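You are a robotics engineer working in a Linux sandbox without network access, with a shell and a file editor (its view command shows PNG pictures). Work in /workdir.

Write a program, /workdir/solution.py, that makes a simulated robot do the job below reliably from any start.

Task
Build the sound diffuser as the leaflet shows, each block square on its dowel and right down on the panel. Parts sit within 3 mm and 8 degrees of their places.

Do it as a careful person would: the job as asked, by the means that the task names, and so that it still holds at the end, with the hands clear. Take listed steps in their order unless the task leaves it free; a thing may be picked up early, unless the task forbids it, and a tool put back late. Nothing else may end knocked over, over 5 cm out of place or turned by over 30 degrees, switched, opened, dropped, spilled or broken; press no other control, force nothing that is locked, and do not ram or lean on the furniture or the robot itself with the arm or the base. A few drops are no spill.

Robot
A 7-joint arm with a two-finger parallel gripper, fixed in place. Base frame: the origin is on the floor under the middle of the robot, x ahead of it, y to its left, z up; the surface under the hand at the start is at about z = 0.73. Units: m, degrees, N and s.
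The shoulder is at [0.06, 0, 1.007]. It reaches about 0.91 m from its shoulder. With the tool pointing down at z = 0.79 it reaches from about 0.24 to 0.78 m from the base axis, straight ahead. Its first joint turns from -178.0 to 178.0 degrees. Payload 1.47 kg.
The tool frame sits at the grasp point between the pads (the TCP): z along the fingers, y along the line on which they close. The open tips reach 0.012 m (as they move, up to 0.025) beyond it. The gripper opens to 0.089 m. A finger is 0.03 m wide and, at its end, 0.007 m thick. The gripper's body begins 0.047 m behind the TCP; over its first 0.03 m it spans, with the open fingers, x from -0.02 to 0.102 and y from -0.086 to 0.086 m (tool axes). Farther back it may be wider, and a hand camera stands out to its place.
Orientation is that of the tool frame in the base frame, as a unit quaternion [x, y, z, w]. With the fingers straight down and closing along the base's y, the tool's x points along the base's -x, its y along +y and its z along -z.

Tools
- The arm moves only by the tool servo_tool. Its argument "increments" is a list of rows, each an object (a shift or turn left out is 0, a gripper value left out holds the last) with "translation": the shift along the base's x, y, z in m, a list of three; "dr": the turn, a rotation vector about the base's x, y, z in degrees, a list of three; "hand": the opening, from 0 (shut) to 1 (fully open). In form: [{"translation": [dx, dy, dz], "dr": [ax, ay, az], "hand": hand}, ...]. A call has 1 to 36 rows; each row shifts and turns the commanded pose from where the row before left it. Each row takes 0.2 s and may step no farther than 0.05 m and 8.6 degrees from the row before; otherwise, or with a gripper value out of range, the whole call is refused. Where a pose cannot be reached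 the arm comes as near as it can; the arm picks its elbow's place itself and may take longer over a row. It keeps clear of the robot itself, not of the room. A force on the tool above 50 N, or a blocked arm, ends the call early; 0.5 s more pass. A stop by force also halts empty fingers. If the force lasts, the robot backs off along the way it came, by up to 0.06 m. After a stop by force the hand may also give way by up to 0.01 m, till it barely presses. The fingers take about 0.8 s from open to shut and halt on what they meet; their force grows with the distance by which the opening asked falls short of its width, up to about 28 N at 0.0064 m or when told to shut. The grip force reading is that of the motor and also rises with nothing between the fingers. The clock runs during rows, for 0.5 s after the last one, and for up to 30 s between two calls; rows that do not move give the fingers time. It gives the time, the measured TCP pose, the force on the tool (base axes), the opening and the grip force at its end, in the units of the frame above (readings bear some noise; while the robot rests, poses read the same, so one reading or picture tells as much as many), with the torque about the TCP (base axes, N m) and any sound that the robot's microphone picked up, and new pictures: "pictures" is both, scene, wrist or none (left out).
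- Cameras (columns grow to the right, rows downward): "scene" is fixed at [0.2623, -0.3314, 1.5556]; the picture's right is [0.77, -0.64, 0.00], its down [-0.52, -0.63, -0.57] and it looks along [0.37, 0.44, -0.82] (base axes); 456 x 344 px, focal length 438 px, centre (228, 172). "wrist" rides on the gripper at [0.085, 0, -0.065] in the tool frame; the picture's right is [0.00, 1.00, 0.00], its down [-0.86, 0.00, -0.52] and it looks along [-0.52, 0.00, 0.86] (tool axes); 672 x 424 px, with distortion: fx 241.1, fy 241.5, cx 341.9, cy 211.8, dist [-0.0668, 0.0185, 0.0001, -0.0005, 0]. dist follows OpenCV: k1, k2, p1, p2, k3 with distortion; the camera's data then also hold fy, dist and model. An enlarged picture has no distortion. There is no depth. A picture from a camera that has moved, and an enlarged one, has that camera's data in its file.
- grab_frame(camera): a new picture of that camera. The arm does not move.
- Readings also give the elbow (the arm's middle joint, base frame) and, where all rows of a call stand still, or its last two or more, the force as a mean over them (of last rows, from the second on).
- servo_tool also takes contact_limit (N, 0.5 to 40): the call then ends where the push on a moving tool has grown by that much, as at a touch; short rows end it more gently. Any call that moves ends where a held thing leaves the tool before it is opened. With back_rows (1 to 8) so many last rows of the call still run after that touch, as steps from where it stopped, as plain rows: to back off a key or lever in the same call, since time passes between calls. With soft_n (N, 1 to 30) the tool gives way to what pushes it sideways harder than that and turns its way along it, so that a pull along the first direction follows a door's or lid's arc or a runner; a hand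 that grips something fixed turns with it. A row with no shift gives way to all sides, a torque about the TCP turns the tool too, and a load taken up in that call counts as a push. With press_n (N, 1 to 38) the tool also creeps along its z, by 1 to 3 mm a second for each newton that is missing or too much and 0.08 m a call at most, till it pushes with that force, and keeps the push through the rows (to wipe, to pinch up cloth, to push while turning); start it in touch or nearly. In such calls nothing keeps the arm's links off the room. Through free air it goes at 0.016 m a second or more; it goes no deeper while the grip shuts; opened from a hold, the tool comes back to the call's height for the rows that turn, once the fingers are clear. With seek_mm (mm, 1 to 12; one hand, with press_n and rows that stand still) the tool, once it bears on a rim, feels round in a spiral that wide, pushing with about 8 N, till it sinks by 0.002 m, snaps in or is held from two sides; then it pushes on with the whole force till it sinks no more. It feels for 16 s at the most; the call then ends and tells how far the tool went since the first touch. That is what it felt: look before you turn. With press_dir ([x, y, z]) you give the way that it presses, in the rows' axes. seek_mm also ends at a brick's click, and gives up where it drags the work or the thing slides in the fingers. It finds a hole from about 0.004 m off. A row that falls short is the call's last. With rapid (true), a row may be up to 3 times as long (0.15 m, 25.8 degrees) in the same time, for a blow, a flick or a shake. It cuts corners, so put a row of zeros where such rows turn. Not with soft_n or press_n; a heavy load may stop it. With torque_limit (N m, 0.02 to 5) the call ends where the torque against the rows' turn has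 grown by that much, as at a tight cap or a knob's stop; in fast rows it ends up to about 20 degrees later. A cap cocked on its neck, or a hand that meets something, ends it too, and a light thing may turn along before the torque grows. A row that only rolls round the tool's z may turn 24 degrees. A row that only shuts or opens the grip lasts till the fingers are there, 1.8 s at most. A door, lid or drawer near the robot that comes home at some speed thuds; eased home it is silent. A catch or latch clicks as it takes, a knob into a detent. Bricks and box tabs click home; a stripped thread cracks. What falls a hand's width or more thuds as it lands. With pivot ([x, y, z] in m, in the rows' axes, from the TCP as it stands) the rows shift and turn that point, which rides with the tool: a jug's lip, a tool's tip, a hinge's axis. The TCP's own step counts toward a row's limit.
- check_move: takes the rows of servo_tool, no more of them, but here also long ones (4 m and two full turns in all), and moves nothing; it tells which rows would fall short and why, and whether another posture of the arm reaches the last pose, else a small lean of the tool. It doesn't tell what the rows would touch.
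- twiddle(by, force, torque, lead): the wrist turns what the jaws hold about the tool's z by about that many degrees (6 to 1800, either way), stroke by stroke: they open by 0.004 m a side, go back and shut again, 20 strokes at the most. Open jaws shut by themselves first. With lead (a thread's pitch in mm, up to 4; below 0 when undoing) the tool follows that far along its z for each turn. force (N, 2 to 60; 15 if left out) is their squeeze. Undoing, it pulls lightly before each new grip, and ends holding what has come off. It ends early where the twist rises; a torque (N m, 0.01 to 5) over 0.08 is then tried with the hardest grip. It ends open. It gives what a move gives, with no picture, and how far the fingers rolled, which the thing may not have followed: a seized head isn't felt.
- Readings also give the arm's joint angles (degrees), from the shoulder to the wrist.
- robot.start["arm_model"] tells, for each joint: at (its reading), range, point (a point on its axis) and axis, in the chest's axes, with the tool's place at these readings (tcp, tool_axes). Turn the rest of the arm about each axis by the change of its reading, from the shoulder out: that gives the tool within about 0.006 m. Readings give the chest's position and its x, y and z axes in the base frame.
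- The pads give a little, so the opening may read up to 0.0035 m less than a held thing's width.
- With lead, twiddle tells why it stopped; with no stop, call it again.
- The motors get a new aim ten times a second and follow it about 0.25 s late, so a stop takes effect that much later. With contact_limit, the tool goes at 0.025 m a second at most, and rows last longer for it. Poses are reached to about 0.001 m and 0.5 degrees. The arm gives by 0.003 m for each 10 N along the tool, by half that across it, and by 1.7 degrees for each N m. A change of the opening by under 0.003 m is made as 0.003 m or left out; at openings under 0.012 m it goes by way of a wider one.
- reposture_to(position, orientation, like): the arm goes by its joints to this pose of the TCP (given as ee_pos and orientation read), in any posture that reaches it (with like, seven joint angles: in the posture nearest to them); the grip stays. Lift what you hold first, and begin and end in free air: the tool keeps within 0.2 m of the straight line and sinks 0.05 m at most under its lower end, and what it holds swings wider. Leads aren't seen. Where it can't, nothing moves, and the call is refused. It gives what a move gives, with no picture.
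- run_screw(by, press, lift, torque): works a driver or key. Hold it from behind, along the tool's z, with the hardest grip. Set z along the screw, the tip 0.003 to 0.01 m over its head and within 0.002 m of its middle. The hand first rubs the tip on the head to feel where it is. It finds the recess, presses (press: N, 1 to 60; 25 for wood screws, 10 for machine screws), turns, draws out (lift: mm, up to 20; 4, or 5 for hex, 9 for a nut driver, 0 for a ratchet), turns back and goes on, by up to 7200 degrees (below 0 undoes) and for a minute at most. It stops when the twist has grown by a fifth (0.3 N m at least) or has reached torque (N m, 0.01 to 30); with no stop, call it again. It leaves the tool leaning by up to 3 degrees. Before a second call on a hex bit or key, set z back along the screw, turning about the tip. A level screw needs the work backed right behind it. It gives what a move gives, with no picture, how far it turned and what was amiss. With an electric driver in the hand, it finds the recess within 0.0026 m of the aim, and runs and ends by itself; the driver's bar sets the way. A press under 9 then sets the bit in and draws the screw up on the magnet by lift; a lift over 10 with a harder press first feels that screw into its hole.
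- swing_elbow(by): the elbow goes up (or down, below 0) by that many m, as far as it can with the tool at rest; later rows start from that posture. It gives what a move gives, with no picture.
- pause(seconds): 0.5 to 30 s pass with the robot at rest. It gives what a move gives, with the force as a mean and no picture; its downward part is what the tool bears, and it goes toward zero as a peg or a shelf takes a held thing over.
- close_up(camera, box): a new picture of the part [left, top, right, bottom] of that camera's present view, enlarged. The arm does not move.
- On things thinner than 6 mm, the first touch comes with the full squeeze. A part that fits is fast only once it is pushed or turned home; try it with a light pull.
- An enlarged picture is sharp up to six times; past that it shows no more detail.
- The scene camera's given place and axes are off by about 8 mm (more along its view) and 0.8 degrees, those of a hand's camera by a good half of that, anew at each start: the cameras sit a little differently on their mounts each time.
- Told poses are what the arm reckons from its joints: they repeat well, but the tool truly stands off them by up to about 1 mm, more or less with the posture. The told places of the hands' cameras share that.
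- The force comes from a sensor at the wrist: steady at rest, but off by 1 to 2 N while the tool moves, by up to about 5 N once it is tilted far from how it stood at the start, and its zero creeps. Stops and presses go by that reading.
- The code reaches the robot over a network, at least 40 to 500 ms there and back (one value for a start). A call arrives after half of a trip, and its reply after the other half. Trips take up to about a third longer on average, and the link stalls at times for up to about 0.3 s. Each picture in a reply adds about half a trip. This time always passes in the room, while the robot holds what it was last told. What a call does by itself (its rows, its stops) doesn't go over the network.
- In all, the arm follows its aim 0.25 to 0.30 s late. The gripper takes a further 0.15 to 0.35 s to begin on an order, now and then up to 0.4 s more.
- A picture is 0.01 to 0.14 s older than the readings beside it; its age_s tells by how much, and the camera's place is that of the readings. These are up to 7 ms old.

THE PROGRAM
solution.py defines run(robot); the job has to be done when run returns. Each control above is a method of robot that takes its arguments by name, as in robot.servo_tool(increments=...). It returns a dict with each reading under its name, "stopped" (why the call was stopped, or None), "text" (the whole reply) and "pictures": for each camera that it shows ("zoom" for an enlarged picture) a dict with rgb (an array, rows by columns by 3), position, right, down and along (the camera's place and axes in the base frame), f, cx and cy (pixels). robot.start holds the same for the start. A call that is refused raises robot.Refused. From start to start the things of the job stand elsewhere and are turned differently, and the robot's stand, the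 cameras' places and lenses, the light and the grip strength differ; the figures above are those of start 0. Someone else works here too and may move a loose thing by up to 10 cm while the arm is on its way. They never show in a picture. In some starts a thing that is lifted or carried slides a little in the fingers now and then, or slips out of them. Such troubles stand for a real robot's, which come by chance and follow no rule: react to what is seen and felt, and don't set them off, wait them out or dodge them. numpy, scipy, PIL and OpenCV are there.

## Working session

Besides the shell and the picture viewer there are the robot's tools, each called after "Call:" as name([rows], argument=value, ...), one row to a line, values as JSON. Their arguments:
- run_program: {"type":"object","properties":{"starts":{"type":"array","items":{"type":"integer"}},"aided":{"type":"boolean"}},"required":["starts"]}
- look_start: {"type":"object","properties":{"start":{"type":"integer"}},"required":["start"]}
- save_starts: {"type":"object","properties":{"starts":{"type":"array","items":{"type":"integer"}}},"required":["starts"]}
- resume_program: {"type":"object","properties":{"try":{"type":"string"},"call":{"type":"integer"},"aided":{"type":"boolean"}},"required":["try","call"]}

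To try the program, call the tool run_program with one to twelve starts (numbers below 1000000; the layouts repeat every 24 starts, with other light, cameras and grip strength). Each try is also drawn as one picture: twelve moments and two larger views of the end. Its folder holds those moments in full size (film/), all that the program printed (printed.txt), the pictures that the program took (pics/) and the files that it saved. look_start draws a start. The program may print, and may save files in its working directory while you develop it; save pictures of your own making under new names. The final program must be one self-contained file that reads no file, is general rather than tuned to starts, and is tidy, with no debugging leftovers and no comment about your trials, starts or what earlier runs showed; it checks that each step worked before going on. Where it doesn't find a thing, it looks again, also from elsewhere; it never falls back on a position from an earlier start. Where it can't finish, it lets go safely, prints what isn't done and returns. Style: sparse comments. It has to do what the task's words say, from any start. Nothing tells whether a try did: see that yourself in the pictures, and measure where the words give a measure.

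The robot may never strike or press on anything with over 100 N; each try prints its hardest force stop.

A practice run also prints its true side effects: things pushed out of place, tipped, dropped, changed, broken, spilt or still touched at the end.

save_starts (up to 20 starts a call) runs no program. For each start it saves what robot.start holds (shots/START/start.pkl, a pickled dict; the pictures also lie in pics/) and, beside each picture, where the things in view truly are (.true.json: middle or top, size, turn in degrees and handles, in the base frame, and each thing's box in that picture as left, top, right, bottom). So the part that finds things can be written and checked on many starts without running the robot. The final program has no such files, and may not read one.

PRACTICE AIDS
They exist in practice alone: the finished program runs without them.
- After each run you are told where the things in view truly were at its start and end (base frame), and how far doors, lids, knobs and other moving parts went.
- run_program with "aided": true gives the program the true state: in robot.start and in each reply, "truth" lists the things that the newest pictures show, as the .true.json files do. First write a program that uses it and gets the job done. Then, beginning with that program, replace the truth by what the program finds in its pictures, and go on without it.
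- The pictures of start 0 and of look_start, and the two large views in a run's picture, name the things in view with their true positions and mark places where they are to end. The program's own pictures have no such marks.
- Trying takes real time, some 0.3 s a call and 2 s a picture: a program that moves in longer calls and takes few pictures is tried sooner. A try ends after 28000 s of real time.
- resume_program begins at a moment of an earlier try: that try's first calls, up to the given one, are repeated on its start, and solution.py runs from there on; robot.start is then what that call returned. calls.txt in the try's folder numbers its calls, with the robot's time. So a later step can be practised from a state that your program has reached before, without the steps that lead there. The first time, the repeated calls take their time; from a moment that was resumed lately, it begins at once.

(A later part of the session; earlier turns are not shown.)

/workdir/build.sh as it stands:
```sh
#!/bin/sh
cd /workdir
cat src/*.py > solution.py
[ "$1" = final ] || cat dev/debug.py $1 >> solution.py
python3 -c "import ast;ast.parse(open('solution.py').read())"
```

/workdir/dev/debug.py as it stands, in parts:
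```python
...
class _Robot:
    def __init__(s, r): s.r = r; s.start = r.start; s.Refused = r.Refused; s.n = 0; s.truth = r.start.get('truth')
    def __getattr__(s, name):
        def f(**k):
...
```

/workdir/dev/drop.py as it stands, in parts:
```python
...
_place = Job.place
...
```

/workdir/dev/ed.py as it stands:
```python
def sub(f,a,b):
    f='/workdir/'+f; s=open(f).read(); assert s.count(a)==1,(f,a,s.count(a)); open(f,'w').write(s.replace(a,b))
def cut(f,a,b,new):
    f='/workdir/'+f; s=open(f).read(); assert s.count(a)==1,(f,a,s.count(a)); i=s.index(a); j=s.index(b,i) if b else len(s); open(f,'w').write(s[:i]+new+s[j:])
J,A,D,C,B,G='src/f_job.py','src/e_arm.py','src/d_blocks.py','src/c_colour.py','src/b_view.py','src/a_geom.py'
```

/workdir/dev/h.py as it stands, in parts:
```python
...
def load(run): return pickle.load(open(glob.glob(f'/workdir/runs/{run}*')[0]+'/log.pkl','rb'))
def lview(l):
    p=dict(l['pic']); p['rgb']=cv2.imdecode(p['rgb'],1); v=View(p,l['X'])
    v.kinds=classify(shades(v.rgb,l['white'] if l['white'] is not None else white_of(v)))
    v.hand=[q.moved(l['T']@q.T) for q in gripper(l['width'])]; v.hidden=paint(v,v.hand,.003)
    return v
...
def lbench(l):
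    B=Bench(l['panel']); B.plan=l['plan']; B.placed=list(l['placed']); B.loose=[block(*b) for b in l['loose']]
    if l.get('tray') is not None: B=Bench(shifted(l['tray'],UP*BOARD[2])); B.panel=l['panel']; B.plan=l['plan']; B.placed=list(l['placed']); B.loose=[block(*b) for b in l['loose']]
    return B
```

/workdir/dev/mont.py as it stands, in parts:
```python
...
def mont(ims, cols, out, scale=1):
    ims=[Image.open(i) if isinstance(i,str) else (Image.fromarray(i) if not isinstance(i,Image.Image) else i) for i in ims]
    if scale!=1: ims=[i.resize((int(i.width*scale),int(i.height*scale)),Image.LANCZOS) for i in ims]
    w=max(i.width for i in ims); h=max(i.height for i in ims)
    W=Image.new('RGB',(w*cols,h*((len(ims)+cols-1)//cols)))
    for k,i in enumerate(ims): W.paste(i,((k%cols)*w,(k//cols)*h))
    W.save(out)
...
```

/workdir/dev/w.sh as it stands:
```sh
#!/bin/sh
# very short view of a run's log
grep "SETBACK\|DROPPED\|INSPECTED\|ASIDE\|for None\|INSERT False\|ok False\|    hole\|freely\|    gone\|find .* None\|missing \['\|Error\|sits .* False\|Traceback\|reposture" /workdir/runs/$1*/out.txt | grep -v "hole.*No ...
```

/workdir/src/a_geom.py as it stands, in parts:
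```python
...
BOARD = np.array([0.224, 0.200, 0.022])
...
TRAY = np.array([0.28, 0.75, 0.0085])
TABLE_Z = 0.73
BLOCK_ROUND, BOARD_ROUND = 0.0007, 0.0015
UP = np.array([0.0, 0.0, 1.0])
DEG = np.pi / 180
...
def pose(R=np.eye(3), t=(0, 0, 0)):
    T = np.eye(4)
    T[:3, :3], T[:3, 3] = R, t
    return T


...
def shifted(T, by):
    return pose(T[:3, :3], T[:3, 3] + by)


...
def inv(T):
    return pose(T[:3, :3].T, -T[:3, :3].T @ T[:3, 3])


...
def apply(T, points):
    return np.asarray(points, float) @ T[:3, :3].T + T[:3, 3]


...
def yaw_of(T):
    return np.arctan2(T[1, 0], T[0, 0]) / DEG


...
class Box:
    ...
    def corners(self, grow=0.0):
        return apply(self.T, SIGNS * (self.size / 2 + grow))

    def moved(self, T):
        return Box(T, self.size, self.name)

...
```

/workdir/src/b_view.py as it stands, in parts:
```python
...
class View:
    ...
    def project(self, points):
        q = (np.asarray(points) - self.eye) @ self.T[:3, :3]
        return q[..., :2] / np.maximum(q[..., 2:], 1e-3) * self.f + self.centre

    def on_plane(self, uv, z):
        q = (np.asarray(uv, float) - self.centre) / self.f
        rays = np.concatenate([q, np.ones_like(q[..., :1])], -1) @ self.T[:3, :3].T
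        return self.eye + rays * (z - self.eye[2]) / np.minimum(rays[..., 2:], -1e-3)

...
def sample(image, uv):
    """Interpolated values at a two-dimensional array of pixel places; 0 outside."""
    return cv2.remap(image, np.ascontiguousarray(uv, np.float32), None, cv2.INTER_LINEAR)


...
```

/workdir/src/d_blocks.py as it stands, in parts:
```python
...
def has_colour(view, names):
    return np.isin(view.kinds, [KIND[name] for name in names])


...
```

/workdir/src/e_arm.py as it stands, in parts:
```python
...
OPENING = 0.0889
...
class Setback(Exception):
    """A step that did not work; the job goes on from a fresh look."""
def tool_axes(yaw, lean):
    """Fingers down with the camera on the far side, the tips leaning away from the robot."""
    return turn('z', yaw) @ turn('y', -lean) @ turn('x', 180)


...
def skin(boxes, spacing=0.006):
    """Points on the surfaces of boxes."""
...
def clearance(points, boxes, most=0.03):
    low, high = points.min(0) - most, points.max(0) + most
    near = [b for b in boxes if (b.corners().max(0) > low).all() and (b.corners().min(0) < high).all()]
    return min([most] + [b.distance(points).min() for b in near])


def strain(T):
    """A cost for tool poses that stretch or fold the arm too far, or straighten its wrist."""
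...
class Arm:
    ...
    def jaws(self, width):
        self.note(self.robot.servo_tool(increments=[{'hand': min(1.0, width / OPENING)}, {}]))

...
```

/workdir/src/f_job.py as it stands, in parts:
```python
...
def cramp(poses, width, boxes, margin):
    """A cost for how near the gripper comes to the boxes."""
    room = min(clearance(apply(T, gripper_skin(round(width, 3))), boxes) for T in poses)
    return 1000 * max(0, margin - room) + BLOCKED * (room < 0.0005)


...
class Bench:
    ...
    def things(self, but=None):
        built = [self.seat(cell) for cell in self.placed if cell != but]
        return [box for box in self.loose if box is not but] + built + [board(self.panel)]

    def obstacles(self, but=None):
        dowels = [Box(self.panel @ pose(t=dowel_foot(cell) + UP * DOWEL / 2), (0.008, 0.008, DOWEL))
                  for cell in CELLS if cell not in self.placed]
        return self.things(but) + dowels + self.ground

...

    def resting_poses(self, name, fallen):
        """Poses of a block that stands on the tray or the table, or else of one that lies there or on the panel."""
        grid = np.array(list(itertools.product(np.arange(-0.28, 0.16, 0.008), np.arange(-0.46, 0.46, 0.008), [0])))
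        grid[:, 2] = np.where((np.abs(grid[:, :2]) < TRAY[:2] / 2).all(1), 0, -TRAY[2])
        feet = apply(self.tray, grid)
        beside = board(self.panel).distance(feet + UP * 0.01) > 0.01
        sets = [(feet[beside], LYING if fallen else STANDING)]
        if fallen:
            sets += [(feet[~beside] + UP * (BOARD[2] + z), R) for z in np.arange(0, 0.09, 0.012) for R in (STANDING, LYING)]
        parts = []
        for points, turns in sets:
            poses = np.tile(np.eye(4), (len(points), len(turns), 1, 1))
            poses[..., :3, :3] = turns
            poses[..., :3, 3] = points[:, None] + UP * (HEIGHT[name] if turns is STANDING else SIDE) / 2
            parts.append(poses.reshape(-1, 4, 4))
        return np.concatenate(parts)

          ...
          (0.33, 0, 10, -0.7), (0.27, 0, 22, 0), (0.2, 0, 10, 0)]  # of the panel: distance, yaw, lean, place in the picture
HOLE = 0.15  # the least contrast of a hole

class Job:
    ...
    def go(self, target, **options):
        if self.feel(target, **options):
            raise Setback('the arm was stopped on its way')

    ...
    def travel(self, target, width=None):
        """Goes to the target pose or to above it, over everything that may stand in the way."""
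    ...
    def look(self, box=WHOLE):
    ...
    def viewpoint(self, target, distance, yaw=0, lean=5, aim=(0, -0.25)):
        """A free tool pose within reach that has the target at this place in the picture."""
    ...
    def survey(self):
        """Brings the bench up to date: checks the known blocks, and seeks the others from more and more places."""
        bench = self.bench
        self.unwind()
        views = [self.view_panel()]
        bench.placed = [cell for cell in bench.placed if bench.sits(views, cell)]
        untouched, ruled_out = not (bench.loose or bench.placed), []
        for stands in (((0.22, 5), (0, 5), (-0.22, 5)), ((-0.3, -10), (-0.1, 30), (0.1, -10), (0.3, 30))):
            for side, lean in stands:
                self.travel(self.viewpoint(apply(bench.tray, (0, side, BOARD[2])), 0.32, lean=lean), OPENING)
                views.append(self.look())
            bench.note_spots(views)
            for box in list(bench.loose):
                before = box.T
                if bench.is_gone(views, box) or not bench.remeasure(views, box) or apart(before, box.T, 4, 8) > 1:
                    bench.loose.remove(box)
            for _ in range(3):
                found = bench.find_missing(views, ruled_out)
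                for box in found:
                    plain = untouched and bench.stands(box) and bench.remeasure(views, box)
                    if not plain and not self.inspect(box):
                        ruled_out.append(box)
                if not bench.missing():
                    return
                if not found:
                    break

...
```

Call:
run_program(starts=[971,974,976,978,980], aided=true)

```text
start 971: the program ran to its end; ended at 1184 s after 687 calls; force stops 0; side effects: none; picture: runs/024_start971/film.png
truly, at the start (base frame, m): diffuser back panel middle [0.67, 0.077, 0.757], turned -90.0 degrees; teal wood block middle [0.75, -0.163, 0.771], turned -102.0 degrees; brown wood block middle [0.75, -0.088, 0.781], turned -95.0 degrees; orange wood block middle [0.67, -0.238, 0.761], turned -88.0 degrees; brown wood block middle [0.67, -0.088, 0.781], turned -81.0 degrees; brown wood block middle [0.75, 0.242, 0.781], turned -99.0 degrees; cream wood block middle [0.59, -0.238, 0.751], turned -92.0 degrees; teal wood block middle [0.67, -0.163, 0.771], turned -85.0 degrees; orange wood block middle [0.59, -0.088, 0.761], turned -78.0 degrees; orange wood block middle [0.59, 0.242, 0.761], turned -96.0 degrees; teal wood block middle [0.75, 0.317, 0.771], turned -89.0 degrees; brown wood block middle [0.67, 0.242, 0.781], turned -82.0 degrees; cream wood block middle [0.59, -0.163, 0.751], turned -100.0 degrees; cream wood block middle [0.67, 0.392, 0.751], turned -93.0 degrees; orange wood block middle [0.59, 0.317, 0.761], turned -86.0 degrees; cream wood block middle [0.59, 0.392, 0.751], turned -79.0 degrees
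truly, at the end (base frame, m): diffuser back panel middle [0.671, 0.077, 0.757], turned -90.0 degrees; teal wood block middle [0.742, 0.136, 0.793], turned -90.0 degrees; brown wood block middle [0.742, 0.018, 0.803], turned -90.0 degrees; orange wood block middle [0.742, 0.057, 0.783], turned -90.0 degrees; brown wood block middle [0.663, 0.058, 0.803], turned 0.0 degrees; brown wood block middle [0.742, 0.097, 0.803], turned -90.0 degrees; cream wood block middle [0.663, 0.018, 0.773], turned -89.0 degrees; teal wood block middle [0.703, 0.057, 0.793], turned -90.0 degrees; orange wood block middle [0.624, 0.097, 0.783], turned -180.0 degrees; orange wood block middle [0.663, 0.136, 0.783], turned -94.0 degrees; teal wood block middle [0.663, 0.096, 0.793], turned -90.0 degrees; brown wood block middle [0.703, 0.136, 0.803], turned -90.0 degrees; cream wood block middle [0.623, 0.136, 0.773], turned -90.0 degrees; cream wood block middle [0.624, 0.057, 0.773], turned 0.0 degrees; orange wood block middle [0.703, 0.018, 0.783], turned -89.0 degrees; cream wood block middle [0.703, 0.097, 0.773], turned -90.0 degrees
5x SETBACK dropped on purpose
1x Done: all blocks sit on their dowels.

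start 974: the program ran to its end; ended at 1453 s after 695 calls; force stops 0; side effects: none; picture: runs/024_start974/film.png
truly, at the start (base frame, m): diffuser back panel middle [0.644, 0.135, 0.757], turned -90.0 degrees; teal wood block middle [0.722, -0.105, 0.771], turned -102.0 degrees; brown wood block middle [0.723, -0.03, 0.781], turned -95.0 degrees; orange wood block middle [0.642, -0.18, 0.761], turned -88.0 degrees; brown wood block middle [0.643, -0.03, 0.781], turned -81.0 degrees; brown wood block middle [0.725, 0.3, 0.781], turned -99.0 degrees; cream wood block middle [0.562, -0.179, 0.751], turned -92.0 degrees; teal wood block middle [0.642, -0.105, 0.771], turned -85.0 degrees; orange wood block middle [0.563, -0.029, 0.761], turned -78.0 degrees; orange wood block middle [0.565, 0.301, 0.761], turned -96.0 degrees; teal wood block middle [0.726, 0.375, 0.771], turned -89.0 degrees; brown wood block middle [0.645, 0.3, 0.781], turned -82.0 degrees; cream wood block middle [0.562, -0.104, 0.751], turned -100.0 degrees; cream wood block middle [0.646, 0.45, 0.751], turned -93.0 degrees; orange wood block middle [0.566, 0.376, 0.761], turned -86.0 degrees; cream wood block middle [0.566, 0.451, 0.751], turned -79.0 degrees
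truly, at the end (base frame, m): diffuser back panel middle [0.644, 0.135, 0.757], turned -90.0 degrees; teal wood block middle [0.676, 0.115, 0.793], turned -90.0 degrees; brown wood block middle [0.716, 0.154, 0.803], turned -90.0 degrees; orange wood block middle [0.598, 0.156, 0.783], turned 0.0 degrees; brown wood block middle [0.677, 0.195, 0.803], turned -90.0 degrees; brown wood block middle [0.636, 0.116, 0.803], turned -90.0 degrees; cream wood block middle [0.597, 0.116, 0.773], turned -90.0 degrees; teal wood block middle [0.637, 0.155, 0.793], turned -90.0 degrees; orange wood block middle [0.637, 0.194, 0.783], turned -91.0 degrees; orange wood block middle [0.676, 0.076, 0.783], turned -90.0 degrees; teal wood block middle [0.597, 0.076, 0.793], turned -90.0 degrees; brown wood block middle [0.715, 0.076, 0.803], turned -90.0 degrees; cream wood block middle [0.597, 0.195, 0.773], turned -90.0 degrees; cream wood block middle [0.676, 0.155, 0.773], turned -91.0 degrees; orange wood block middle [0.716, 0.115, 0.783], turned -90.0 degrees; cream wood block middle [0.637, 0.076, 0.773], turned -90.0 degrees
2x SETBACK a block slipped out of the fingers
4x SETBACK dropped on purpose
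1x SETBACK the fingers did not get a good hold of the orange block
1x Done: all blocks sit on their dowels.

start 976: the program ran to its end; ended at 974 s after 531 calls; force stops 0; side effects: none; picture: runs/024_start976/film.png
truly, at the start (base frame, m): diffuser back panel middle [0.678, 0.118, 0.757], turned -87.0 degrees; teal wood block middle [0.772, -0.117, 0.771], turned -99.0 degrees; brown wood block middle [0.767, -0.042, 0.781], turned -92.0 degrees; orange wood block middle [0.696, -0.196, 0.761], turned -85.0 degrees; brown wood block middle [0.688, -0.047, 0.781], turned -78.0 degrees; brown wood block middle [0.748, 0.288, 0.781], turned -96.0 degrees; cream wood block middle [0.616, -0.201, 0.751], turned -89.0 degrees; teal wood block middle [0.692, -0.121, 0.771], turned -82.0 degrees; orange wood block middle [0.608, -0.051, 0.761], turned -75.0 degrees; orange wood block middle [0.589, 0.278, 0.761], turned -93.0 degrees; teal wood block middle [0.744, 0.362, 0.771], turned -86.0 degrees; brown wood block middle [0.669, 0.283, 0.781], turned -79.0 degrees; cream wood block middle [0.612, -0.126, 0.751], turned -97.0 degrees; cream wood block middle [0.66, 0.433, 0.751], turned -90.0 degrees; orange wood block middle [0.584, 0.353, 0.761], turned -83.0 degrees; cream wood block middle [0.58, 0.428, 0.751], turned -76.0 degrees
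truly, at the end (base frame, m): diffuser back panel middle [0.678, 0.118, 0.757], turned -87.0 degrees; teal wood block middle [0.772, -0.117, 0.771], turned -99.0 degrees; brown wood block middle [0.768, -0.042, 0.781], turned -92.0 degrees; orange wood block middle [0.751, 0.102, 0.783], turned -87.0 degrees; brown wood block middle [0.691, -0.047, 0.781], turned -73.0 degrees; brown wood block middle [0.748, 0.288, 0.781], turned -96.0 degrees; cream wood block middle [0.674, 0.058, 0.773], turned -87.0 degrees; teal wood block middle [0.692, -0.121, 0.771], turned -82.0 degrees; orange wood block middle [0.306, 0.221, 0.749], turned -127.0 degrees; orange wood block middle [0.713, 0.061, 0.783], turned -87.0 degrees; teal wood block middle [0.744, 0.362, 0.771], turned -86.0 degrees; brown wood block middle [0.669, 0.283, 0.781], turned -79.0 degrees; cream wood block middle [0.628, 0.174, 0.773], turned -87.0 degrees; cream wood block middle [0.709, 0.139, 0.773], turned -87.0 degrees; orange wood block middle [0.667, 0.177, 0.783], turned -177.0 degrees; cream wood block middle [0.632, 0.096, 0.773], turned -87.0 degrees
3x SETBACK dropped on purpose
1x SETBACK a block slipped out of the fingers
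9x SETBACK no orange block was found
1x Not done: 9 of the 16 blocks are not on their dowels, as no orange block was found.

start 978: the program ran to its end; ended at 988 s after 588 calls; force stops 0; side effects: none; picture: runs/024_start978/film.png
truly, at the start (base frame, m): diffuser back panel middle [0.628, 0.129, 0.757], turned -89.0 degrees; teal wood block middle [0.71, -0.11, 0.771], turned -101.0 degrees; brown wood block middle [0.71, -0.035, 0.781], turned -94.0 degrees; orange wood block middle [0.631, -0.186, 0.761], turned -87.0 degrees; brown wood block middle [0.63, -0.036, 0.781], turned -80.0 degrees; brown wood block middle [0.706, 0.295, 0.781], turned -98.0 degrees; cream wood block middle [0.551, -0.187, 0.751], turned -91.0 degrees; teal wood block middle [0.63, -0.111, 0.771], turned -84.0 degrees; orange wood block middle [0.55, -0.037, 0.761], turned -77.0 degrees; orange wood block middle [0.546, 0.293, 0.761], turned -95.0 degrees; teal wood block middle [0.705, 0.37, 0.771], turned -88.0 degrees; brown wood block middle [0.626, 0.294, 0.781], turned -81.0 degrees; cream wood block middle [0.551, -0.112, 0.751], turned -99.0 degrees; cream wood block middle [0.624, 0.444, 0.751], turned -92.0 degrees; orange wood block middle [0.545, 0.368, 0.761], turned -85.0 degrees; cream wood block middle [0.544, 0.443, 0.751], turned -78.0 degrees
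truly, at the end (base frame, m): diffuser back panel middle [0.628, 0.129, 0.757], turned -89.0 degrees; teal wood block middle [0.62, 0.148, 0.793], turned -89.0 degrees; brown wood block middle [0.7, 0.07, 0.803], turned -89.0 degrees; orange wood block middle [0.7, 0.11, 0.783], turned -89.0 degrees; brown wood block middle [0.659, 0.189, 0.803], turned -89.0 degrees; brown wood block middle [0.699, 0.15, 0.803], turned -89.0 degrees; cream wood block middle [0.621, 0.07, 0.773], turned -89.0 degrees; teal wood block middle [0.582, 0.069, 0.793], turned -89.0 degrees; orange wood block middle [0.581, 0.148, 0.783], turned -87.0 degrees; orange wood block middle [0.62, 0.189, 0.783], turned -89.0 degrees; teal wood block middle [0.699, 0.19, 0.793], turned -89.0 degrees; brown wood block middle [0.621, 0.109, 0.803], turned -89.0 degrees; cream wood block middle [0.58, 0.188, 0.773], turned -89.0 degrees; cream wood block middle [0.66, 0.149, 0.773], turned -90.0 degrees; orange wood block middle [0.66, 0.071, 0.783], turned -89.0 degrees; cream wood block middle [0.581, 0.109, 0.773], turned 1.0 degrees
4x SETBACK dropped on purpose
1x Done: all blocks sit on their dowels.

start 980: the program ran to its end; ended at 1434 s after 772 calls; force stops 0; side effects: none; picture: runs/024_start980/film.png
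truly, at the start (base frame, m): diffuser back panel middle [0.668, 0.068, 0.757], turned -89.0 degrees; teal wood block middle [0.75, -0.171, 0.771], turned -101.0 degrees; brown wood block middle [0.75, -0.096, 0.781], turned -94.0 degrees; orange wood block middle [0.671, -0.247, 0.761], turned -87.0 degrees; brown wood block middle [0.67, -0.097, 0.781], turned -80.0 degrees; brown wood block middle [0.747, 0.234, 0.781], turned -98.0 degrees; cream wood block middle [0.591, -0.248, 0.751], turned -91.0 degrees; teal wood block middle [0.67, -0.172, 0.771], turned -84.0 degrees; orange wood block middle [0.59, -0.098, 0.761], turned -77.0 degrees; orange wood block middle [0.587, 0.232, 0.761], turned -95.0 degrees; teal wood block middle [0.746, 0.309, 0.771], turned -88.0 degrees; brown wood block middle [0.667, 0.233, 0.781], turned -81.0 degrees; cream wood block middle [0.59, -0.173, 0.751], turned -99.0 degrees; cream wood block middle [0.665, 0.383, 0.751], turned -92.0 degrees; orange wood block middle [0.586, 0.307, 0.761], turned -85.0 degrees; cream wood block middle [0.585, 0.382, 0.751], turned -78.0 degrees
truly, at the end (base frame, m): diffuser back panel middle [0.669, 0.068, 0.757], turned -89.0 degrees; teal wood block middle [0.661, 0.088, 0.793], turned 1.0 degrees; brown wood block middle [0.661, 0.048, 0.803], turned -89.0 degrees; orange wood block middle [0.741, 0.049, 0.783], turned -89.0 degrees; brown wood block middle [0.7, 0.127, 0.803], turned -89.0 degrees; brown wood block middle [0.74, 0.088, 0.803], turned -89.0 degrees; cream wood block middle [0.621, 0.126, 0.773], turned -89.0 degrees; teal wood block middle [0.622, 0.008, 0.793], turned -89.0 degrees; orange wood block middle [0.622, 0.087, 0.783], turned -89.0 degrees;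 orange wood block middle [0.661, 0.127, 0.783], turned -89.0 degrees; teal wood block middle [0.74, 0.127, 0.793], turned -89.0 degrees; brown wood block middle [0.741, 0.009, 0.803], turned -89.0 degrees; cream wood block middle [0.622, 0.047, 0.773], turned -89.0 degrees; cream wood block middle [0.7, 0.088, 0.773], turned -90.0 degrees; orange wood block middle [0.701, 0.009, 0.783], turned -93.0 degrees; cream wood block middle [0.662, 0.008, 0.773], turned -90.0 degrees
5x SETBACK dropped on purpose
1x     INSERT False [ 0.65 -0.24 44.45]
1x     INSERT False [ 0.14  0.22 44.65]
1x     INSERT False [ 0.05 -0.21 44.34]
1x     INSERT False [ 0.35  0.08 44.29]
1x Done: all blocks sit on their dowels.
```

```bash
cd /workdir; dev/w.sh 024_start976 | head -24; grep -B12 "a block slipped" runs/024_start976/out.txt | sed -E 's/ +/ /g; s/J \[[^]]*\]//' | cut -c1-200
```

```text
 [1] reposture
DROPPED cream 0.78 [0.65 0.13 0.87]
SETBACK dropped on purpose
 share 0.81 [1.02 1. ] hole 0.01INSPECTED True cream [632.3 212.8 774.1] axis [0 0. 1.] yaw 14.8 | [-0.7 -1.2 1.1] tilt 0 yaw 15.0
 grip cream [632.3 212.8 774.1] axis [0 0. 1.] yaw 14.8 for None cost 3.25 cpu 1.8 yaw -75 lean 0 roll 0 w 0.06
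ASIDE cream
 share 0.73 [1.02 1. ] hole 0.01INSPECTED True cream [477.8 30.2 743.7] axis [0. 0. 1.] yaw 44.8 | [-0.2 -0.8 1.7] tilt 0 yaw -45.0
DROPPED orange 0.95 [0.71 0.06 0.88]
SETBACK dropped on purpose
 share 0.76 [1.02 1. ] hole 0.01INSPECTED True orange [707. 85.4 797.9] axis [ 0.03 -0.76 0.65] yaw -29.8 | [-1. -0.6 -0.1] tilt 50 yaw -30.0
 grip orange [707. 85.4 797.9] axis [ 0.03 -0.76 0.65] yaw -29.8 for None cost 7.52 cpu 11.0 yaw 78 lean 30 roll -17 w 0.06
ASIDE orange
 share 0.67 [1.02 0.99] hole 0.01INSPECTED True orange [476.7 31.3 753.2] axis [0. 0. 1.] yaw -0.1 | [-0.3 -0.7 1.2] tilt 0 yaw 0.0
DROPPED orange 0.19 [0.63 0.06 0.88]
SETBACK dropped on purpose
 share 0.65 [1.01 0.99] hole 0.05INSPECTED True brown [690.2 -47.9 781.7] axis [ 0. 0 1.] yaw 16.7 | [-0.8 -0.9 0.7] tilt 0 yaw 17.0
 share 0.74 [1.02 1. ] hole 1.19INSPECTED True orange [ 624.7 -103.2 762. ] axis [0 0. -1.] yaw 31.6 | [-0.3 -0.2 1. ] tilt 180 yaw 32.0
 [329] reposture
 grip orange [ 624.7 -103.2 762. ] axis [0 0. -1.] yaw 31.6 for None cost 17.75 cpu 12.3 yaw 32 lean 55 roll 0 w 0.06
ASIDE orange
 share 0.74 [1.02 0.99] hole 0.03 hole 0.09INSPECTED True orange [480.9 -44.6 749.7] axis [0 -1. 0.01] yaw 13.4 | [-1.1 -0.6 0.7] tilt 90 yaw 0.0
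 grip orange [480.9 -44.6 749.7] axis [0 -1. 0.01] yaw 13.4 for None cost 5.91 cpu 16.0 yaw -90 lean -30 roll 0 w 0.06
ASIDE orange
 [368] reposture
 grip orange [472.6 105.3 753.1] axis [ 0. -0. 1.] yaw -45.0 for (3, 1) cost 2.67 cpu 0.4 yaw -45 lean 4 roll 0 w 0.06
 [377] t717.8 move [471.9 106.1 864. ] err [-0.47 0.04 0.03 -0.16 0.1 -0.09]  F [-0.5, 1.1, 0.7] w 0.06 
 [378] picture #125 pick
 remeasure orange [472.4 105.1 753.1] axis [ 0. -0. 1.] yaw -44.8 [-0.05 -0.25 0. -0. 0. 0.17] 0.99 | true off [-0.6 -0.9 1.1] tilt 0 yaw -45.0
 [379] t719.5 move [471.7 105.9 855.6] err [ 0.35 0.18 0.47 -0.16 0.1 -0.26]  F [-0.5, 1.3, 0.8] w 0.06 
 [380] t722.3 move [471.7 105.9 814.2] err [-0.25 -0.02 0.64 -0.16 0.1 -0.26]  F [-0.6, 1.3, 1.0] w 0.06 CL
 [381] t724.6 move [471.7 105.9 784.2] err [-0.35 -0.22 0.64 -0.16 0.1 -0.26]  F [-0.5, 1.0, 0.9] w 0.06 CL
 [382] jaws 0 0.038 25.2 [-0.8, 1.1, 1.0]
 [383] picture #126 measure_hold
 hold change [-0.24 -0.19 -0.46 0.01 0.92 -0.01] ok True share 0.97 0.97 1
PLACE (3, 1)
 [384] t728.8 move [471.7 105.9 889.1] err [-0.05 -0.02 0.66 -0.32 0.03 -0.15]  F [-0.5, 1.2, 0.8] w 0.0 stopped in row 8: the held thing left the tool; the commanded pose is now the measured one 
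SETBACK a block slipped out of the fingers
```

View /workdir/runs/024_start976/film.png

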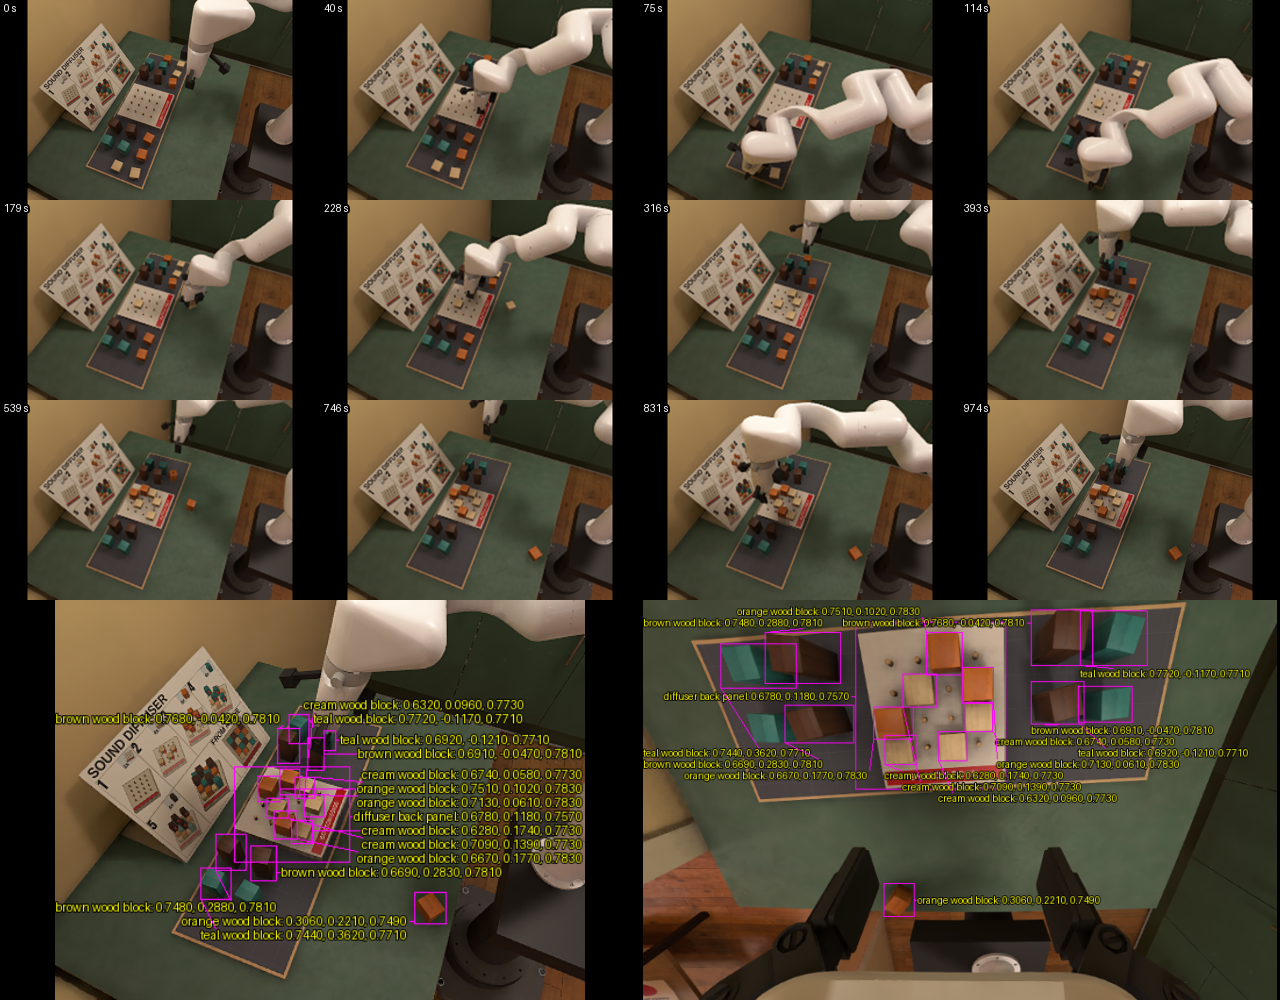

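```bash
cd /workdir && cat > dev/e9.py <<'E'
exec(open('dev/h.py').read())
ims=[]
for run in sys.argv[1:]:
    L=load(run); ks=[i for i,l in enumerate(L) if l['tag']=='survey'][:3]; V=[lview(L[k]) for k in ks]; B=lbench(L[ks[0]])
    xs,ys=np.meshgrid(np.arange(0.35,-0.55,-0.004),np.arange(0.65,-0.65,-0.004),indexing='ij')
    P=apply(B.tray,np.dstack([xs,ys,np.full_like(xs,-TRAY[2])]))
    bare=np.zeros(xs.shape,bool); rgb=np.zeros(xs.shape+(3,),np.float32)
    for v in V:
        uv=v.project(P); bare|=sample(np.float32(has_colour(v,['table','teal'])&~v.hidden),uv)>.5
        ok=(sample(np.float32(~v.hidden),uv)>.9)&(rgb.sum(2)==0); rgb[ok]=sample(v.rgb,uv)[ok]
    out=[]
    for y0 in (.3,0,-.3):
        r=bare[:,abs(ys[0]-y0)<.1].mean(1); out.append(xs[np.nonzero(r>.5)[0][-1],0].round(3))
    print(run,B.panel[:2,3].round(3),round(yaw_of(B.panel),1),out)
    ims.append(np.vstack([(255*(rgb/255)**.6).astype(np.uint8),np.dstack([bare*255]*3).astype(np.uint8)]))
mont(ims[:4],4,'pics/a.png')
E
python3 dev/e9.py 024_start976 024_start974 021_start13 023_start979 024_start971 024_start978 023_start969 023_start983 021_start31 022_start27 021_start15
```

```text
024_start976 [0.68 0.12] 3.2 [np.float64(-0.406), np.float64(-0.426), np.float64(-0.45)]
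024_start974 [0.64 0.14] -0.6 [np.float64(-0.442), np.float64(-0.446), np.float64(-0.446)]
021_start13 [ 0.61 -0.02] -0.0 [np.float64(-0.406), np.float64(-0.414), np.float64(-0.41)]
023_start979 [0.62 0.18] 0.0 [np.float64(-0.414), np.float64(-0.422), np.float64(-0.422)]
024_start971 [0.67 0.08] -0.0 [np.float64(-0.414), np.float64(-0.422), np.float64(-0.422)]
024_start978 [0.63 0.13] 0.7 [np.float64(-0.418), np.float64(-0.43), np.float64(-0.438)]
023_start969 [0.64 0.03] -1.2 [np.float64(-0.442), np.float64(-0.442), np.float64(-0.43)]
023_start983 [0.62 0.12] 2.0 [np.float64(-0.406), np.float64(-0.422), np.float64(-0.434)]
021_start31 [0.61 0.12] 1.8 [np.float64(-0.398), np.float64(-0.418), np.float64(-0.426)]
022_start27 [0.62 0.09] -0.8 [np.float64(-0.418), np.float64(-0.422), np.float64(-0.422)]
021_start15 [0.67 0.13] 0.5 [np.float64(-0.41), np.float64(-0.414), np.float64(-0.426)]
```

View /workdir/pics/a.png

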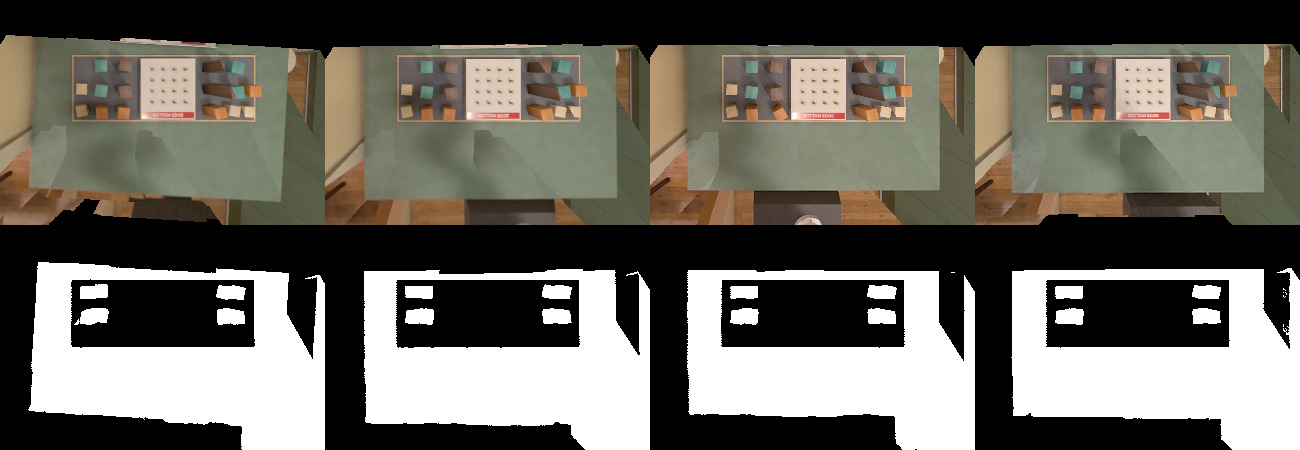

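```bash
cd /workdir && grep -n "on_plane" src/*.py | cut -c1-100; python3 - <<'E'
exec(open('/workdir/dev/ed.py').read())
sub(J,"""        grid = np.array(list(itertools.product(np.arange(-0.28, 0.16, 0.008), np.arange(-0.46, 0.46, 0.008), [0])))
        grid[:, 2] = np.where((np.abs(grid[:, :2]) < TRAY[:2] / 2).all(1), 0, -TRAY[2])
        feet = apply(self.tray, grid)
""","""        grid = np.array(list(itertools.product(np.arange(TABLE_FRONT, 0.26, 0.008), np.arange(-0.48, 0.48, 0.008), [0])))
        grid[:, 2] = np.where((np.abs(grid[:, :2]) < TRAY[:2] / 2).all(1), 0, -TRAY[2])
        feet = apply(self.tray, grid)
        far_within_reach = (np.abs(grid[:, 1]) > 0.3) & (np.linalg.norm(feet[:, :2], axis=1) < 0.9)
        feet = feet[(grid[:, 0] < 0.16) | far_within_reach]
""")
sub(J,"""    def resting_poses(self, name, fallen):""","""    def off_table(self, view):
        \"\"\"The pixels that look past the table's front edge, at a floor which is coloured like the blocks.\"\"\"
        points = view.on_plane(np.dstack(np.indices(view.shape)[::-1]), self.floor - TRAY[2])
        return apply(inv(self.tray), points)[..., 0] < TABLE_FRONT - 0.02

    def resting_poses(self, name, fallen):""")
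sub(G,"TABLE_Z = 0.73\n","TABLE_Z = 0.73\nTABLE_FRONT = -0.4  # from the middle of the tray\n")
sub(J,"""        for stands in (((0.22, 5), (0, 5), (-0.22, 5)), ((-0.3, -10), (-0.1, 30), (0.1, -10), (0.3, 30))):
            for side, lean in stands:
                self.travel(self.viewpoint(apply(bench.tray, (0, side, BOARD[2])), 0.32, lean=lean), OPENING)
                views.append(self.look())
""","""        for stands in ROUNDS:
            for x, y, lean in stands:
                self.travel(self.viewpoint(apply(bench.tray, (x, y, BOARD[2])), 0.32, lean=lean), OPENING)
                views.append(self.look())
                views[-1].hidden |= bench.off_table(views[-1])
""")
sub(J,"HOLE = 0.15 ","""ROUNDS = [[(0, 0.22, 5), (0, 0, 5), (0, -0.22, 5)],  # of looking for blocks: place on the table, lean
          [(0, -0.3, -10), (0, -0.1, 30), (0, 0.1, -10), (0, 0.3, 30)],
          [(-0.25, 0.25, 15), (-0.25, 0, 15), (-0.25, -0.25, 15), (0.08, -0.3, 30)]]
HOLE = 0.15 """)
E
./build.sh; grep -n "^ *38[2-6]" runs/024_start976/calls.txt | cut -c1-150
```

```text
src/b_view.py:28:    def on_plane(self, uv, z):
382:382 726.3 s servo_tool
383:383 726.4 s close_up
384:384 728.8 s servo_tool
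385:385 730.5 s servo_tool
386:386 733.0 s servo_tool
```

Call:
resume_program(try="024_start976", call=385, aided=true)

```text
start 976: the program ran to its end; ended at 731 s after 0 calls; force stops 0; side effects: none; picture: runs/025_start976/film.png
truly, at the start (base frame, m): diffuser back panel middle [0.678, 0.118, 0.757], turned -87.0 degrees; teal wood block middle [0.772, -0.117, 0.771], turned -99.0 degrees; brown wood block middle [0.767, -0.042, 0.781], turned -92.0 degrees; orange wood block middle [0.696, -0.196, 0.761], turned -85.0 degrees; brown wood block middle [0.688, -0.047, 0.781], turned -78.0 degrees; brown wood block middle [0.748, 0.288, 0.781], turned -96.0 degrees; cream wood block middle [0.616, -0.201, 0.751], turned -89.0 degrees; teal wood block middle [0.692, -0.121, 0.771], turned -82.0 degrees; orange wood block middle [0.608, -0.051, 0.761], turned -75.0 degrees; orange wood block middle [0.589, 0.278, 0.761], turned -93.0 degrees; teal wood block middle [0.744, 0.362, 0.771], turned -86.0 degrees; brown wood block middle [0.669, 0.283, 0.781], turned -79.0 degrees; cream wood block middle [0.612, -0.126, 0.751], turned -97.0 degrees; cream wood block middle [0.66, 0.433, 0.751], turned -90.0 degrees; orange wood block middle [0.584, 0.353, 0.761], turned -83.0 degrees; cream wood block middle [0.58, 0.428, 0.751], turned -76.0 degrees
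truly, at the end (base frame, m): diffuser back panel middle [0.678, 0.118, 0.757], turned -87.0 degrees; teal wood block middle [0.772, -0.117, 0.771], turned -99.0 degrees; brown wood block middle [0.768, -0.042, 0.781], turned -92.0 degrees; orange wood block middle [0.751, 0.102, 0.783], turned -87.0 degrees; brown wood block middle [0.691, -0.047, 0.781], turned -73.0 degrees; brown wood block middle [0.748, 0.288, 0.781], turned -96.0 degrees; cream wood block middle [0.674, 0.058, 0.773], turned -87.0 degrees; teal wood block middle [0.692, -0.121, 0.771], turned -82.0 degrees; orange wood block middle [0.306, 0.221, 0.749], turned -127.0 degrees; orange wood block middle [0.713, 0.061, 0.783], turned -87.0 degrees; teal wood block middle [0.744, 0.362, 0.771], turned -86.0 degrees; brown wood block middle [0.669, 0.283, 0.781], turned -79.0 degrees; cream wood block middle [0.628, 0.174, 0.773], turned -87.0 degrees; cream wood block middle [0.709, 0.139, 0.773], turned -87.0 degrees; orange wood block middle [0.667, 0.177, 0.783], turned -177.0 degrees; cream wood block middle [0.632, 0.096, 0.773], turned -87.0 degrees
1x Not: crash
```

```bash
cd /workdir && tail -4 runs/025_start976/out.txt | cut -c1-200; python3 - <<'E'
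exec(open('/workdir/dev/ed.py').read())
sub('/workdir/dev/debug.py',"s.truth = r.start.get('truth')\n","s.truth = r.start.get('truth'); s.start = s.start if 'wrist' in (s.start.get('pictures') or {}) else dict(s.start, pictures=r.grab_frame(camera='wrist')['pictures'])\n")
E
./build.sh
```

```text
    camera = robot.start['pictures']['wrist']
             ~~~~~~~~~~~~~~~~~~~~~~~^^^^^^^^^
KeyError: 'wrist'
Not: crashTraceback (most recent call last):
  File "<stdin>", line 2, in <module>
  File "<string>", line 2, in sub
FileNotFoundError: [Errno 2] No such file or directory: '/workdir//workdir/dev/debug.py'
```

Call:
resume_program(try="024_start976", call=385, aided=true)

```text
start 976: the program ran to its end; ended at 731 s after 0 calls; force stops 0; side effects: none; picture: runs/026_start976/film.png
truly, at the start (base frame, m): diffuser back panel middle [0.678, 0.118, 0.757], turned -87.0 degrees; teal wood block middle [0.772, -0.117, 0.771], turned -99.0 degrees; brown wood block middle [0.767, -0.042, 0.781], turned -92.0 degrees; orange wood block middle [0.696, -0.196, 0.761], turned -85.0 degrees; brown wood block middle [0.688, -0.047, 0.781], turned -78.0 degrees; brown wood block middle [0.748, 0.288, 0.781], turned -96.0 degrees; cream wood block middle [0.616, -0.201, 0.751], turned -89.0 degrees; teal wood block middle [0.692, -0.121, 0.771], turned -82.0 degrees; orange wood block middle [0.608, -0.051, 0.761], turned -75.0 degrees; orange wood block middle [0.589, 0.278, 0.761], turned -93.0 degrees; teal wood block middle [0.744, 0.362, 0.771], turned -86.0 degrees; brown wood block middle [0.669, 0.283, 0.781], turned -79.0 degrees; cream wood block middle [0.612, -0.126, 0.751], turned -97.0 degrees; cream wood block middle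 [0.66, 0.433, 0.751], turned -90.0 degrees; orange wood block middle [0.584, 0.353, 0.761], turned -83.0 degrees; cream wood block middle [0.58, 0.428, 0.751], turned -76.0 degrees
truly, at the end (base frame, m): diffuser back panel middle [0.678, 0.118, 0.757], turned -87.0 degrees; teal wood block middle [0.772, -0.117, 0.771], turned -99.0 degrees; brown wood block middle [0.768, -0.042, 0.781], turned -92.0 degrees; orange wood block middle [0.751, 0.102, 0.783], turned -87.0 degrees; brown wood block middle [0.691, -0.047, 0.781], turned -73.0 degrees; brown wood block middle [0.748, 0.288, 0.781], turned -96.0 degrees; cream wood block middle [0.674, 0.058, 0.773], turned -87.0 degrees; teal wood block middle [0.692, -0.121, 0.771], turned -82.0 degrees; orange wood block middle [0.306, 0.221, 0.749], turned -127.0 degrees; orange wood block middle [0.713, 0.061, 0.783], turned -87.0 degrees; teal wood block middle [0.744, 0.362, 0.771], turned -86.0 degrees; brown wood block middle [0.669, 0.283, 0.781], turned -79.0 degrees; cream wood block middle [0.628, 0.174, 0.773], turned -87.0 degrees; cream wood block middle [0.709, 0.139, 0.773], turned -87.0 degrees; orange wood block middle [0.667, 0.177, 0.783], turned -177.0 degrees; cream wood block middle [0.632, 0.096, 0.773], turned -87.0 degrees
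1x Not: crash
```

```bash
cd /workdir && python3 - <<'E'
exec(open('/workdir/dev/ed.py').read())
sub('dev/debug.py',"s.truth = r.start.get('truth')\n","s.truth = r.start.get('truth'); s.start = s.start if 'wrist' in (s.start.get('pictures') or {}) else dict(s.start, pictures=r.grab_frame(camera='wrist')['pictures'])\n")
E
./build.sh && grep -c grab_frame solution.py
```

```text
1
```

Call:
resume_program(try="024_start976", call=385, aided=true)

```text
start 976: the program ran to its end; ended at 1681 s after 501 calls; force stops 0; side effects: none; picture: runs/027_start976/film.png
truly, at the start (base frame, m): diffuser back panel middle [0.678, 0.118, 0.757], turned -87.0 degrees; teal wood block middle [0.772, -0.117, 0.771], turned -99.0 degrees; brown wood block middle [0.767, -0.042, 0.781], turned -92.0 degrees; orange wood block middle [0.696, -0.196, 0.761], turned -85.0 degrees; brown wood block middle [0.688, -0.047, 0.781], turned -78.0 degrees; brown wood block middle [0.748, 0.288, 0.781], turned -96.0 degrees; cream wood block middle [0.616, -0.201, 0.751], turned -89.0 degrees; teal wood block middle [0.692, -0.121, 0.771], turned -82.0 degrees; orange wood block middle [0.608, -0.051, 0.761], turned -75.0 degrees; orange wood block middle [0.589, 0.278, 0.761], turned -93.0 degrees; teal wood block middle [0.744, 0.362, 0.771], turned -86.0 degrees; brown wood block middle [0.669, 0.283, 0.781], turned -79.0 degrees; cream wood block middle [0.612, -0.126, 0.751], turned -97.0 degrees; cream wood block middle [0.66, 0.433, 0.751], turned -90.0 degrees; orange wood block middle [0.584, 0.353, 0.761], turned -83.0 degrees; cream wood block middle [0.58, 0.428, 0.751], turned -76.0 degrees
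truly, at the end (base frame, m): diffuser back panel middle [0.679, 0.118, 0.757], turned -87.0 degrees; teal wood block middle [0.712, 0.1, 0.793], turned -87.0 degrees; brown wood block middle [0.754, 0.063, 0.803], turned -87.0 degrees; orange wood block middle [0.751, 0.102, 0.783], turned -87.0 degrees; brown wood block middle [0.672, 0.098, 0.803], turned -86.0 degrees; brown wood block middle [0.749, 0.142, 0.803], turned -87.0 degrees; cream wood block middle [0.674, 0.058, 0.773], turned -87.0 degrees; teal wood block middle [0.635, 0.057, 0.793], turned -87.0 degrees; orange wood block middle [0.631, 0.135, 0.783], turned 3.0 degrees; orange wood block middle [0.714, 0.061, 0.783], turned -87.0 degrees; teal wood block middle [0.747, 0.181, 0.793], turned -87.0 degrees; brown wood block middle [0.707, 0.179, 0.803], turned -87.0 degrees; cream wood block middle [0.628, 0.174, 0.773], turned -87.0 degrees; cream wood block middle [0.709, 0.139, 0.773], turned -87.0 degrees; orange wood block middle [0.668, 0.177, 0.783], turned -176.0 degrees; cream wood block middle [0.632, 0.096, 0.773], turned -87.0 degrees
1x     INSERT False [ 0.33  0.43 13.67]
1x     INSERT False [-0.04  0.08 13.87]
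1x     INSERT False [ 0.48  1.65 22.33]
1x     INSERT False [ 0.51  0.83 19.07]
1x     INSERT False [-0.33  0.35 19.97]
1x     INSERT False [-0.47  0.39 23.9 ]
1x     INSERT False [ 0.75  0.06 13.1 ]
1x     INSERT False [ 0.43  0.21 42.57]
1x     INSERT False [ 0.06  0.09 23.43]
```

```bash
cd /workdir; dev/w.sh 027 | head -40; grep "CAL\|SURVEYED" runs/027*/out.txt | head -5
```

```text
 [2] reposture
 share 0.66 [1.01 0.98] hole 0.01INSPECTED True orange [666.5 176. 783.9] axis [0. 0. 1.] yaw 3.4 | [-0.5 -1. 0.9] tilt 0 yaw 3.0
 share 0.65 [1.01 1. ] hole 0.01INSPECTED True orange [712.4 60.1 783.7] axis [0 0 1.] yaw 2.7 | [-0.6 -0.9 0.7] tilt 0 yaw 3.0
 share 0.58 [1.01 1. ] hole 0.01INSPECTED True orange [749.9 101.3 783.6] axis [0 0 1.] yaw 3.6 | [-1.1 -0.7 0.6] tilt 0 yaw 3.0
 share 0.61 [1.02 0.98] hole 0.02INSPECTED True cream [708.1 138.2 773.7] axis [0 0.01 1. ] yaw 3.0 | [-0.9 -0.8 0.7] tilt 0 yaw 3.0
 share 0.61 [1.01 0.98] hole 0.02INSPECTED True cream [627. 172.9 773.7] axis [-0.01 0. 1. ] yaw 3.2 | [-1. -1.1 0.7] tilt 0 yaw 3.0
 share 0.65 [1.01 0.98] hole 0.02INSPECTED True cream [672.7 57.1 773.4] axis [-0.02 -0.01 1. ] yaw 2.9 | [-1.3 -0.9 0.4] tilt 0 yaw 3.0
 share 0.58 [1.02 0.98] hole 0.01INSPECTED True cream [630.9 94. 773.2] axis [0 0 1.] yaw 3.0 | [-1.1 -2. 0.2] tilt 0 yaw 3.0
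 [92] reposture
 INSERT False [ 0.33 0.43 13.67]
 INSERT False [-0.04 0.08 13.87]
 INSERT False [ 0.48 1.65 22.33]
 INSERT False [ 0.51 0.83 19.07]
 INSERT False [-0.33 0.35 19.97]
 INSERT False [-0.47 0.39 23.9 ]
 INSERT False [ 0.75 0.06 13.1 ]
 INSERT False [ 0.43 0.21 42.57]
 INSERT False [ 0.06 0.09 23.43]
 INSERT False [ 0.22 0.41 13.23]
 INSERT False [ 0.39 0.93 23.29]
 INSERT False [ 0.63 1.02 23.37]
SETBACK the orange block does not go on its dowel
ASIDE orange
 share 0.72 [1.02 0.98] hole 0.03INSPECTED True orange [472.5 29.2 749.8] axis [ 1. -0.01 0. ] yaw 10.3 | [-0.5 -0.8 0.8] tilt 90 yaw 0.0
 grip orange [473. 29.4 750.9] axis [ 1. -0.02 -0.03] yaw -16.9 for None cost 5.87 cpu 14.7 yaw -1 lean -35 roll 0 w 0.06
ASIDE orange
SETBACK a block slipped out of the fingers
 share 0.71 [1.02 0.99] hole 0.02INSPECTED True orange [ 406.1 -207.6 749.9] axis [ 0.77 -0.64 0.01] yaw 12.0 | [-0.9 -0.6 0.9] tilt 90 yaw -39.0
 grip orange [ 406.1 -207.6 749.9] axis [ 0.77 -0.64 0.01] yaw 12.0 for None cost 5.08 cpu 9.0 yaw -39 lean -30 roll 1 w 0.06
ASIDE orange
 [257] reposture
 share 0.87 [1.02 0.99] hole 0.01INSPECTED True orange [477.2 30.3 753.3] axis [0. 0. 1.] yaw 44.5 | [-0.8 -0.7 1.3] tilt 0 yaw -45.0
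SETBACK a block slipped out of the fingers
 share 0.59 [1.01 0.91] hole 0.05INSPECTED True brown [743.5 287.9 781.6] axis [0. 0. 1.] yaw -7.3 | [-0.5 -1.1 0.6] tilt 0 yaw -7.0
 hold change [0. 0. 0. 0. 0. 0.] ok False share 0.53 0.53 2
CAL [  5.26  -2.16 -10.28  -0.23  -0.27   0.21] [677.33 116.7  760.97   0.     0.     3.26]
SURVEYED loose 9 placed 7 missing [] spots 9
SURVEYED loose 9 placed 7 missing [] spots 8
SURVEYED loose 9 placed 7 missing [] spots 9
SURVEYED loose 4 placed 12 missing [] spots 9
```

```bash
cd /workdir && cat > dev/drop2.py <<'E'

# ---- dev-only: drop blocks at the table's extremes
_RND = np.random.default_rng(); _DROPPED = collections.Counter(); _place = Job.place
def _dplace(s, cell):
    if _DROPPED[cell] == 0 and _RND.random() < 0.35:
        _DROPPED[cell] += 1
        x, y = [(-0.36, _RND.uniform(-0.4, 0.4)), (_RND.uniform(-0.35, 0.0), 0.42), (_RND.uniform(-0.35, 0.1), -0.43), (0.11, _RND.choice([-1, 1]) * _RND.uniform(0.27, 0.33))][_RND.integers(4)]
        p = apply(s.bench.tray, (x, y, 0)); r = np.linalg.norm(p[:2]); p[:2] *= max(r, 0.29) / r
        R = tool_axes(np.clip(np.arctan2(p[1], p[0]) / DEG, -30, 0), 32 if r > 0.72 else _RND.choice([0, 25 if r > 0.45 else -20]))
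        b = s.held.moved(pose(R) @ s.held.T); T = pose(R, p - b.at * (1, 1, 0) + UP * (0.012 - b.corners()[:, 2].min()))
        if strain(T) == 0 and strain(shifted(T, UP * .09)) == 0 and cramp([T], 0.06, s.bench.obstacles() + s.bench.walls, 0.01) == 0 and clearance(apply(T, skin([s.held])), s.bench.things()) > 0.01:
            s.travel(T); s.go(T); s.arm.jaws(0.06)
            print('DROPPED', s.held.name, round(x, 2), round(y, 2), s.arm.T[:3, 3]); s.held = None
            raise Setback('dropped on purpose')
    _place(s, cell)
Job.place = _dplace
E
./build.sh dev/drop2.py
```

```text
(no output)
```

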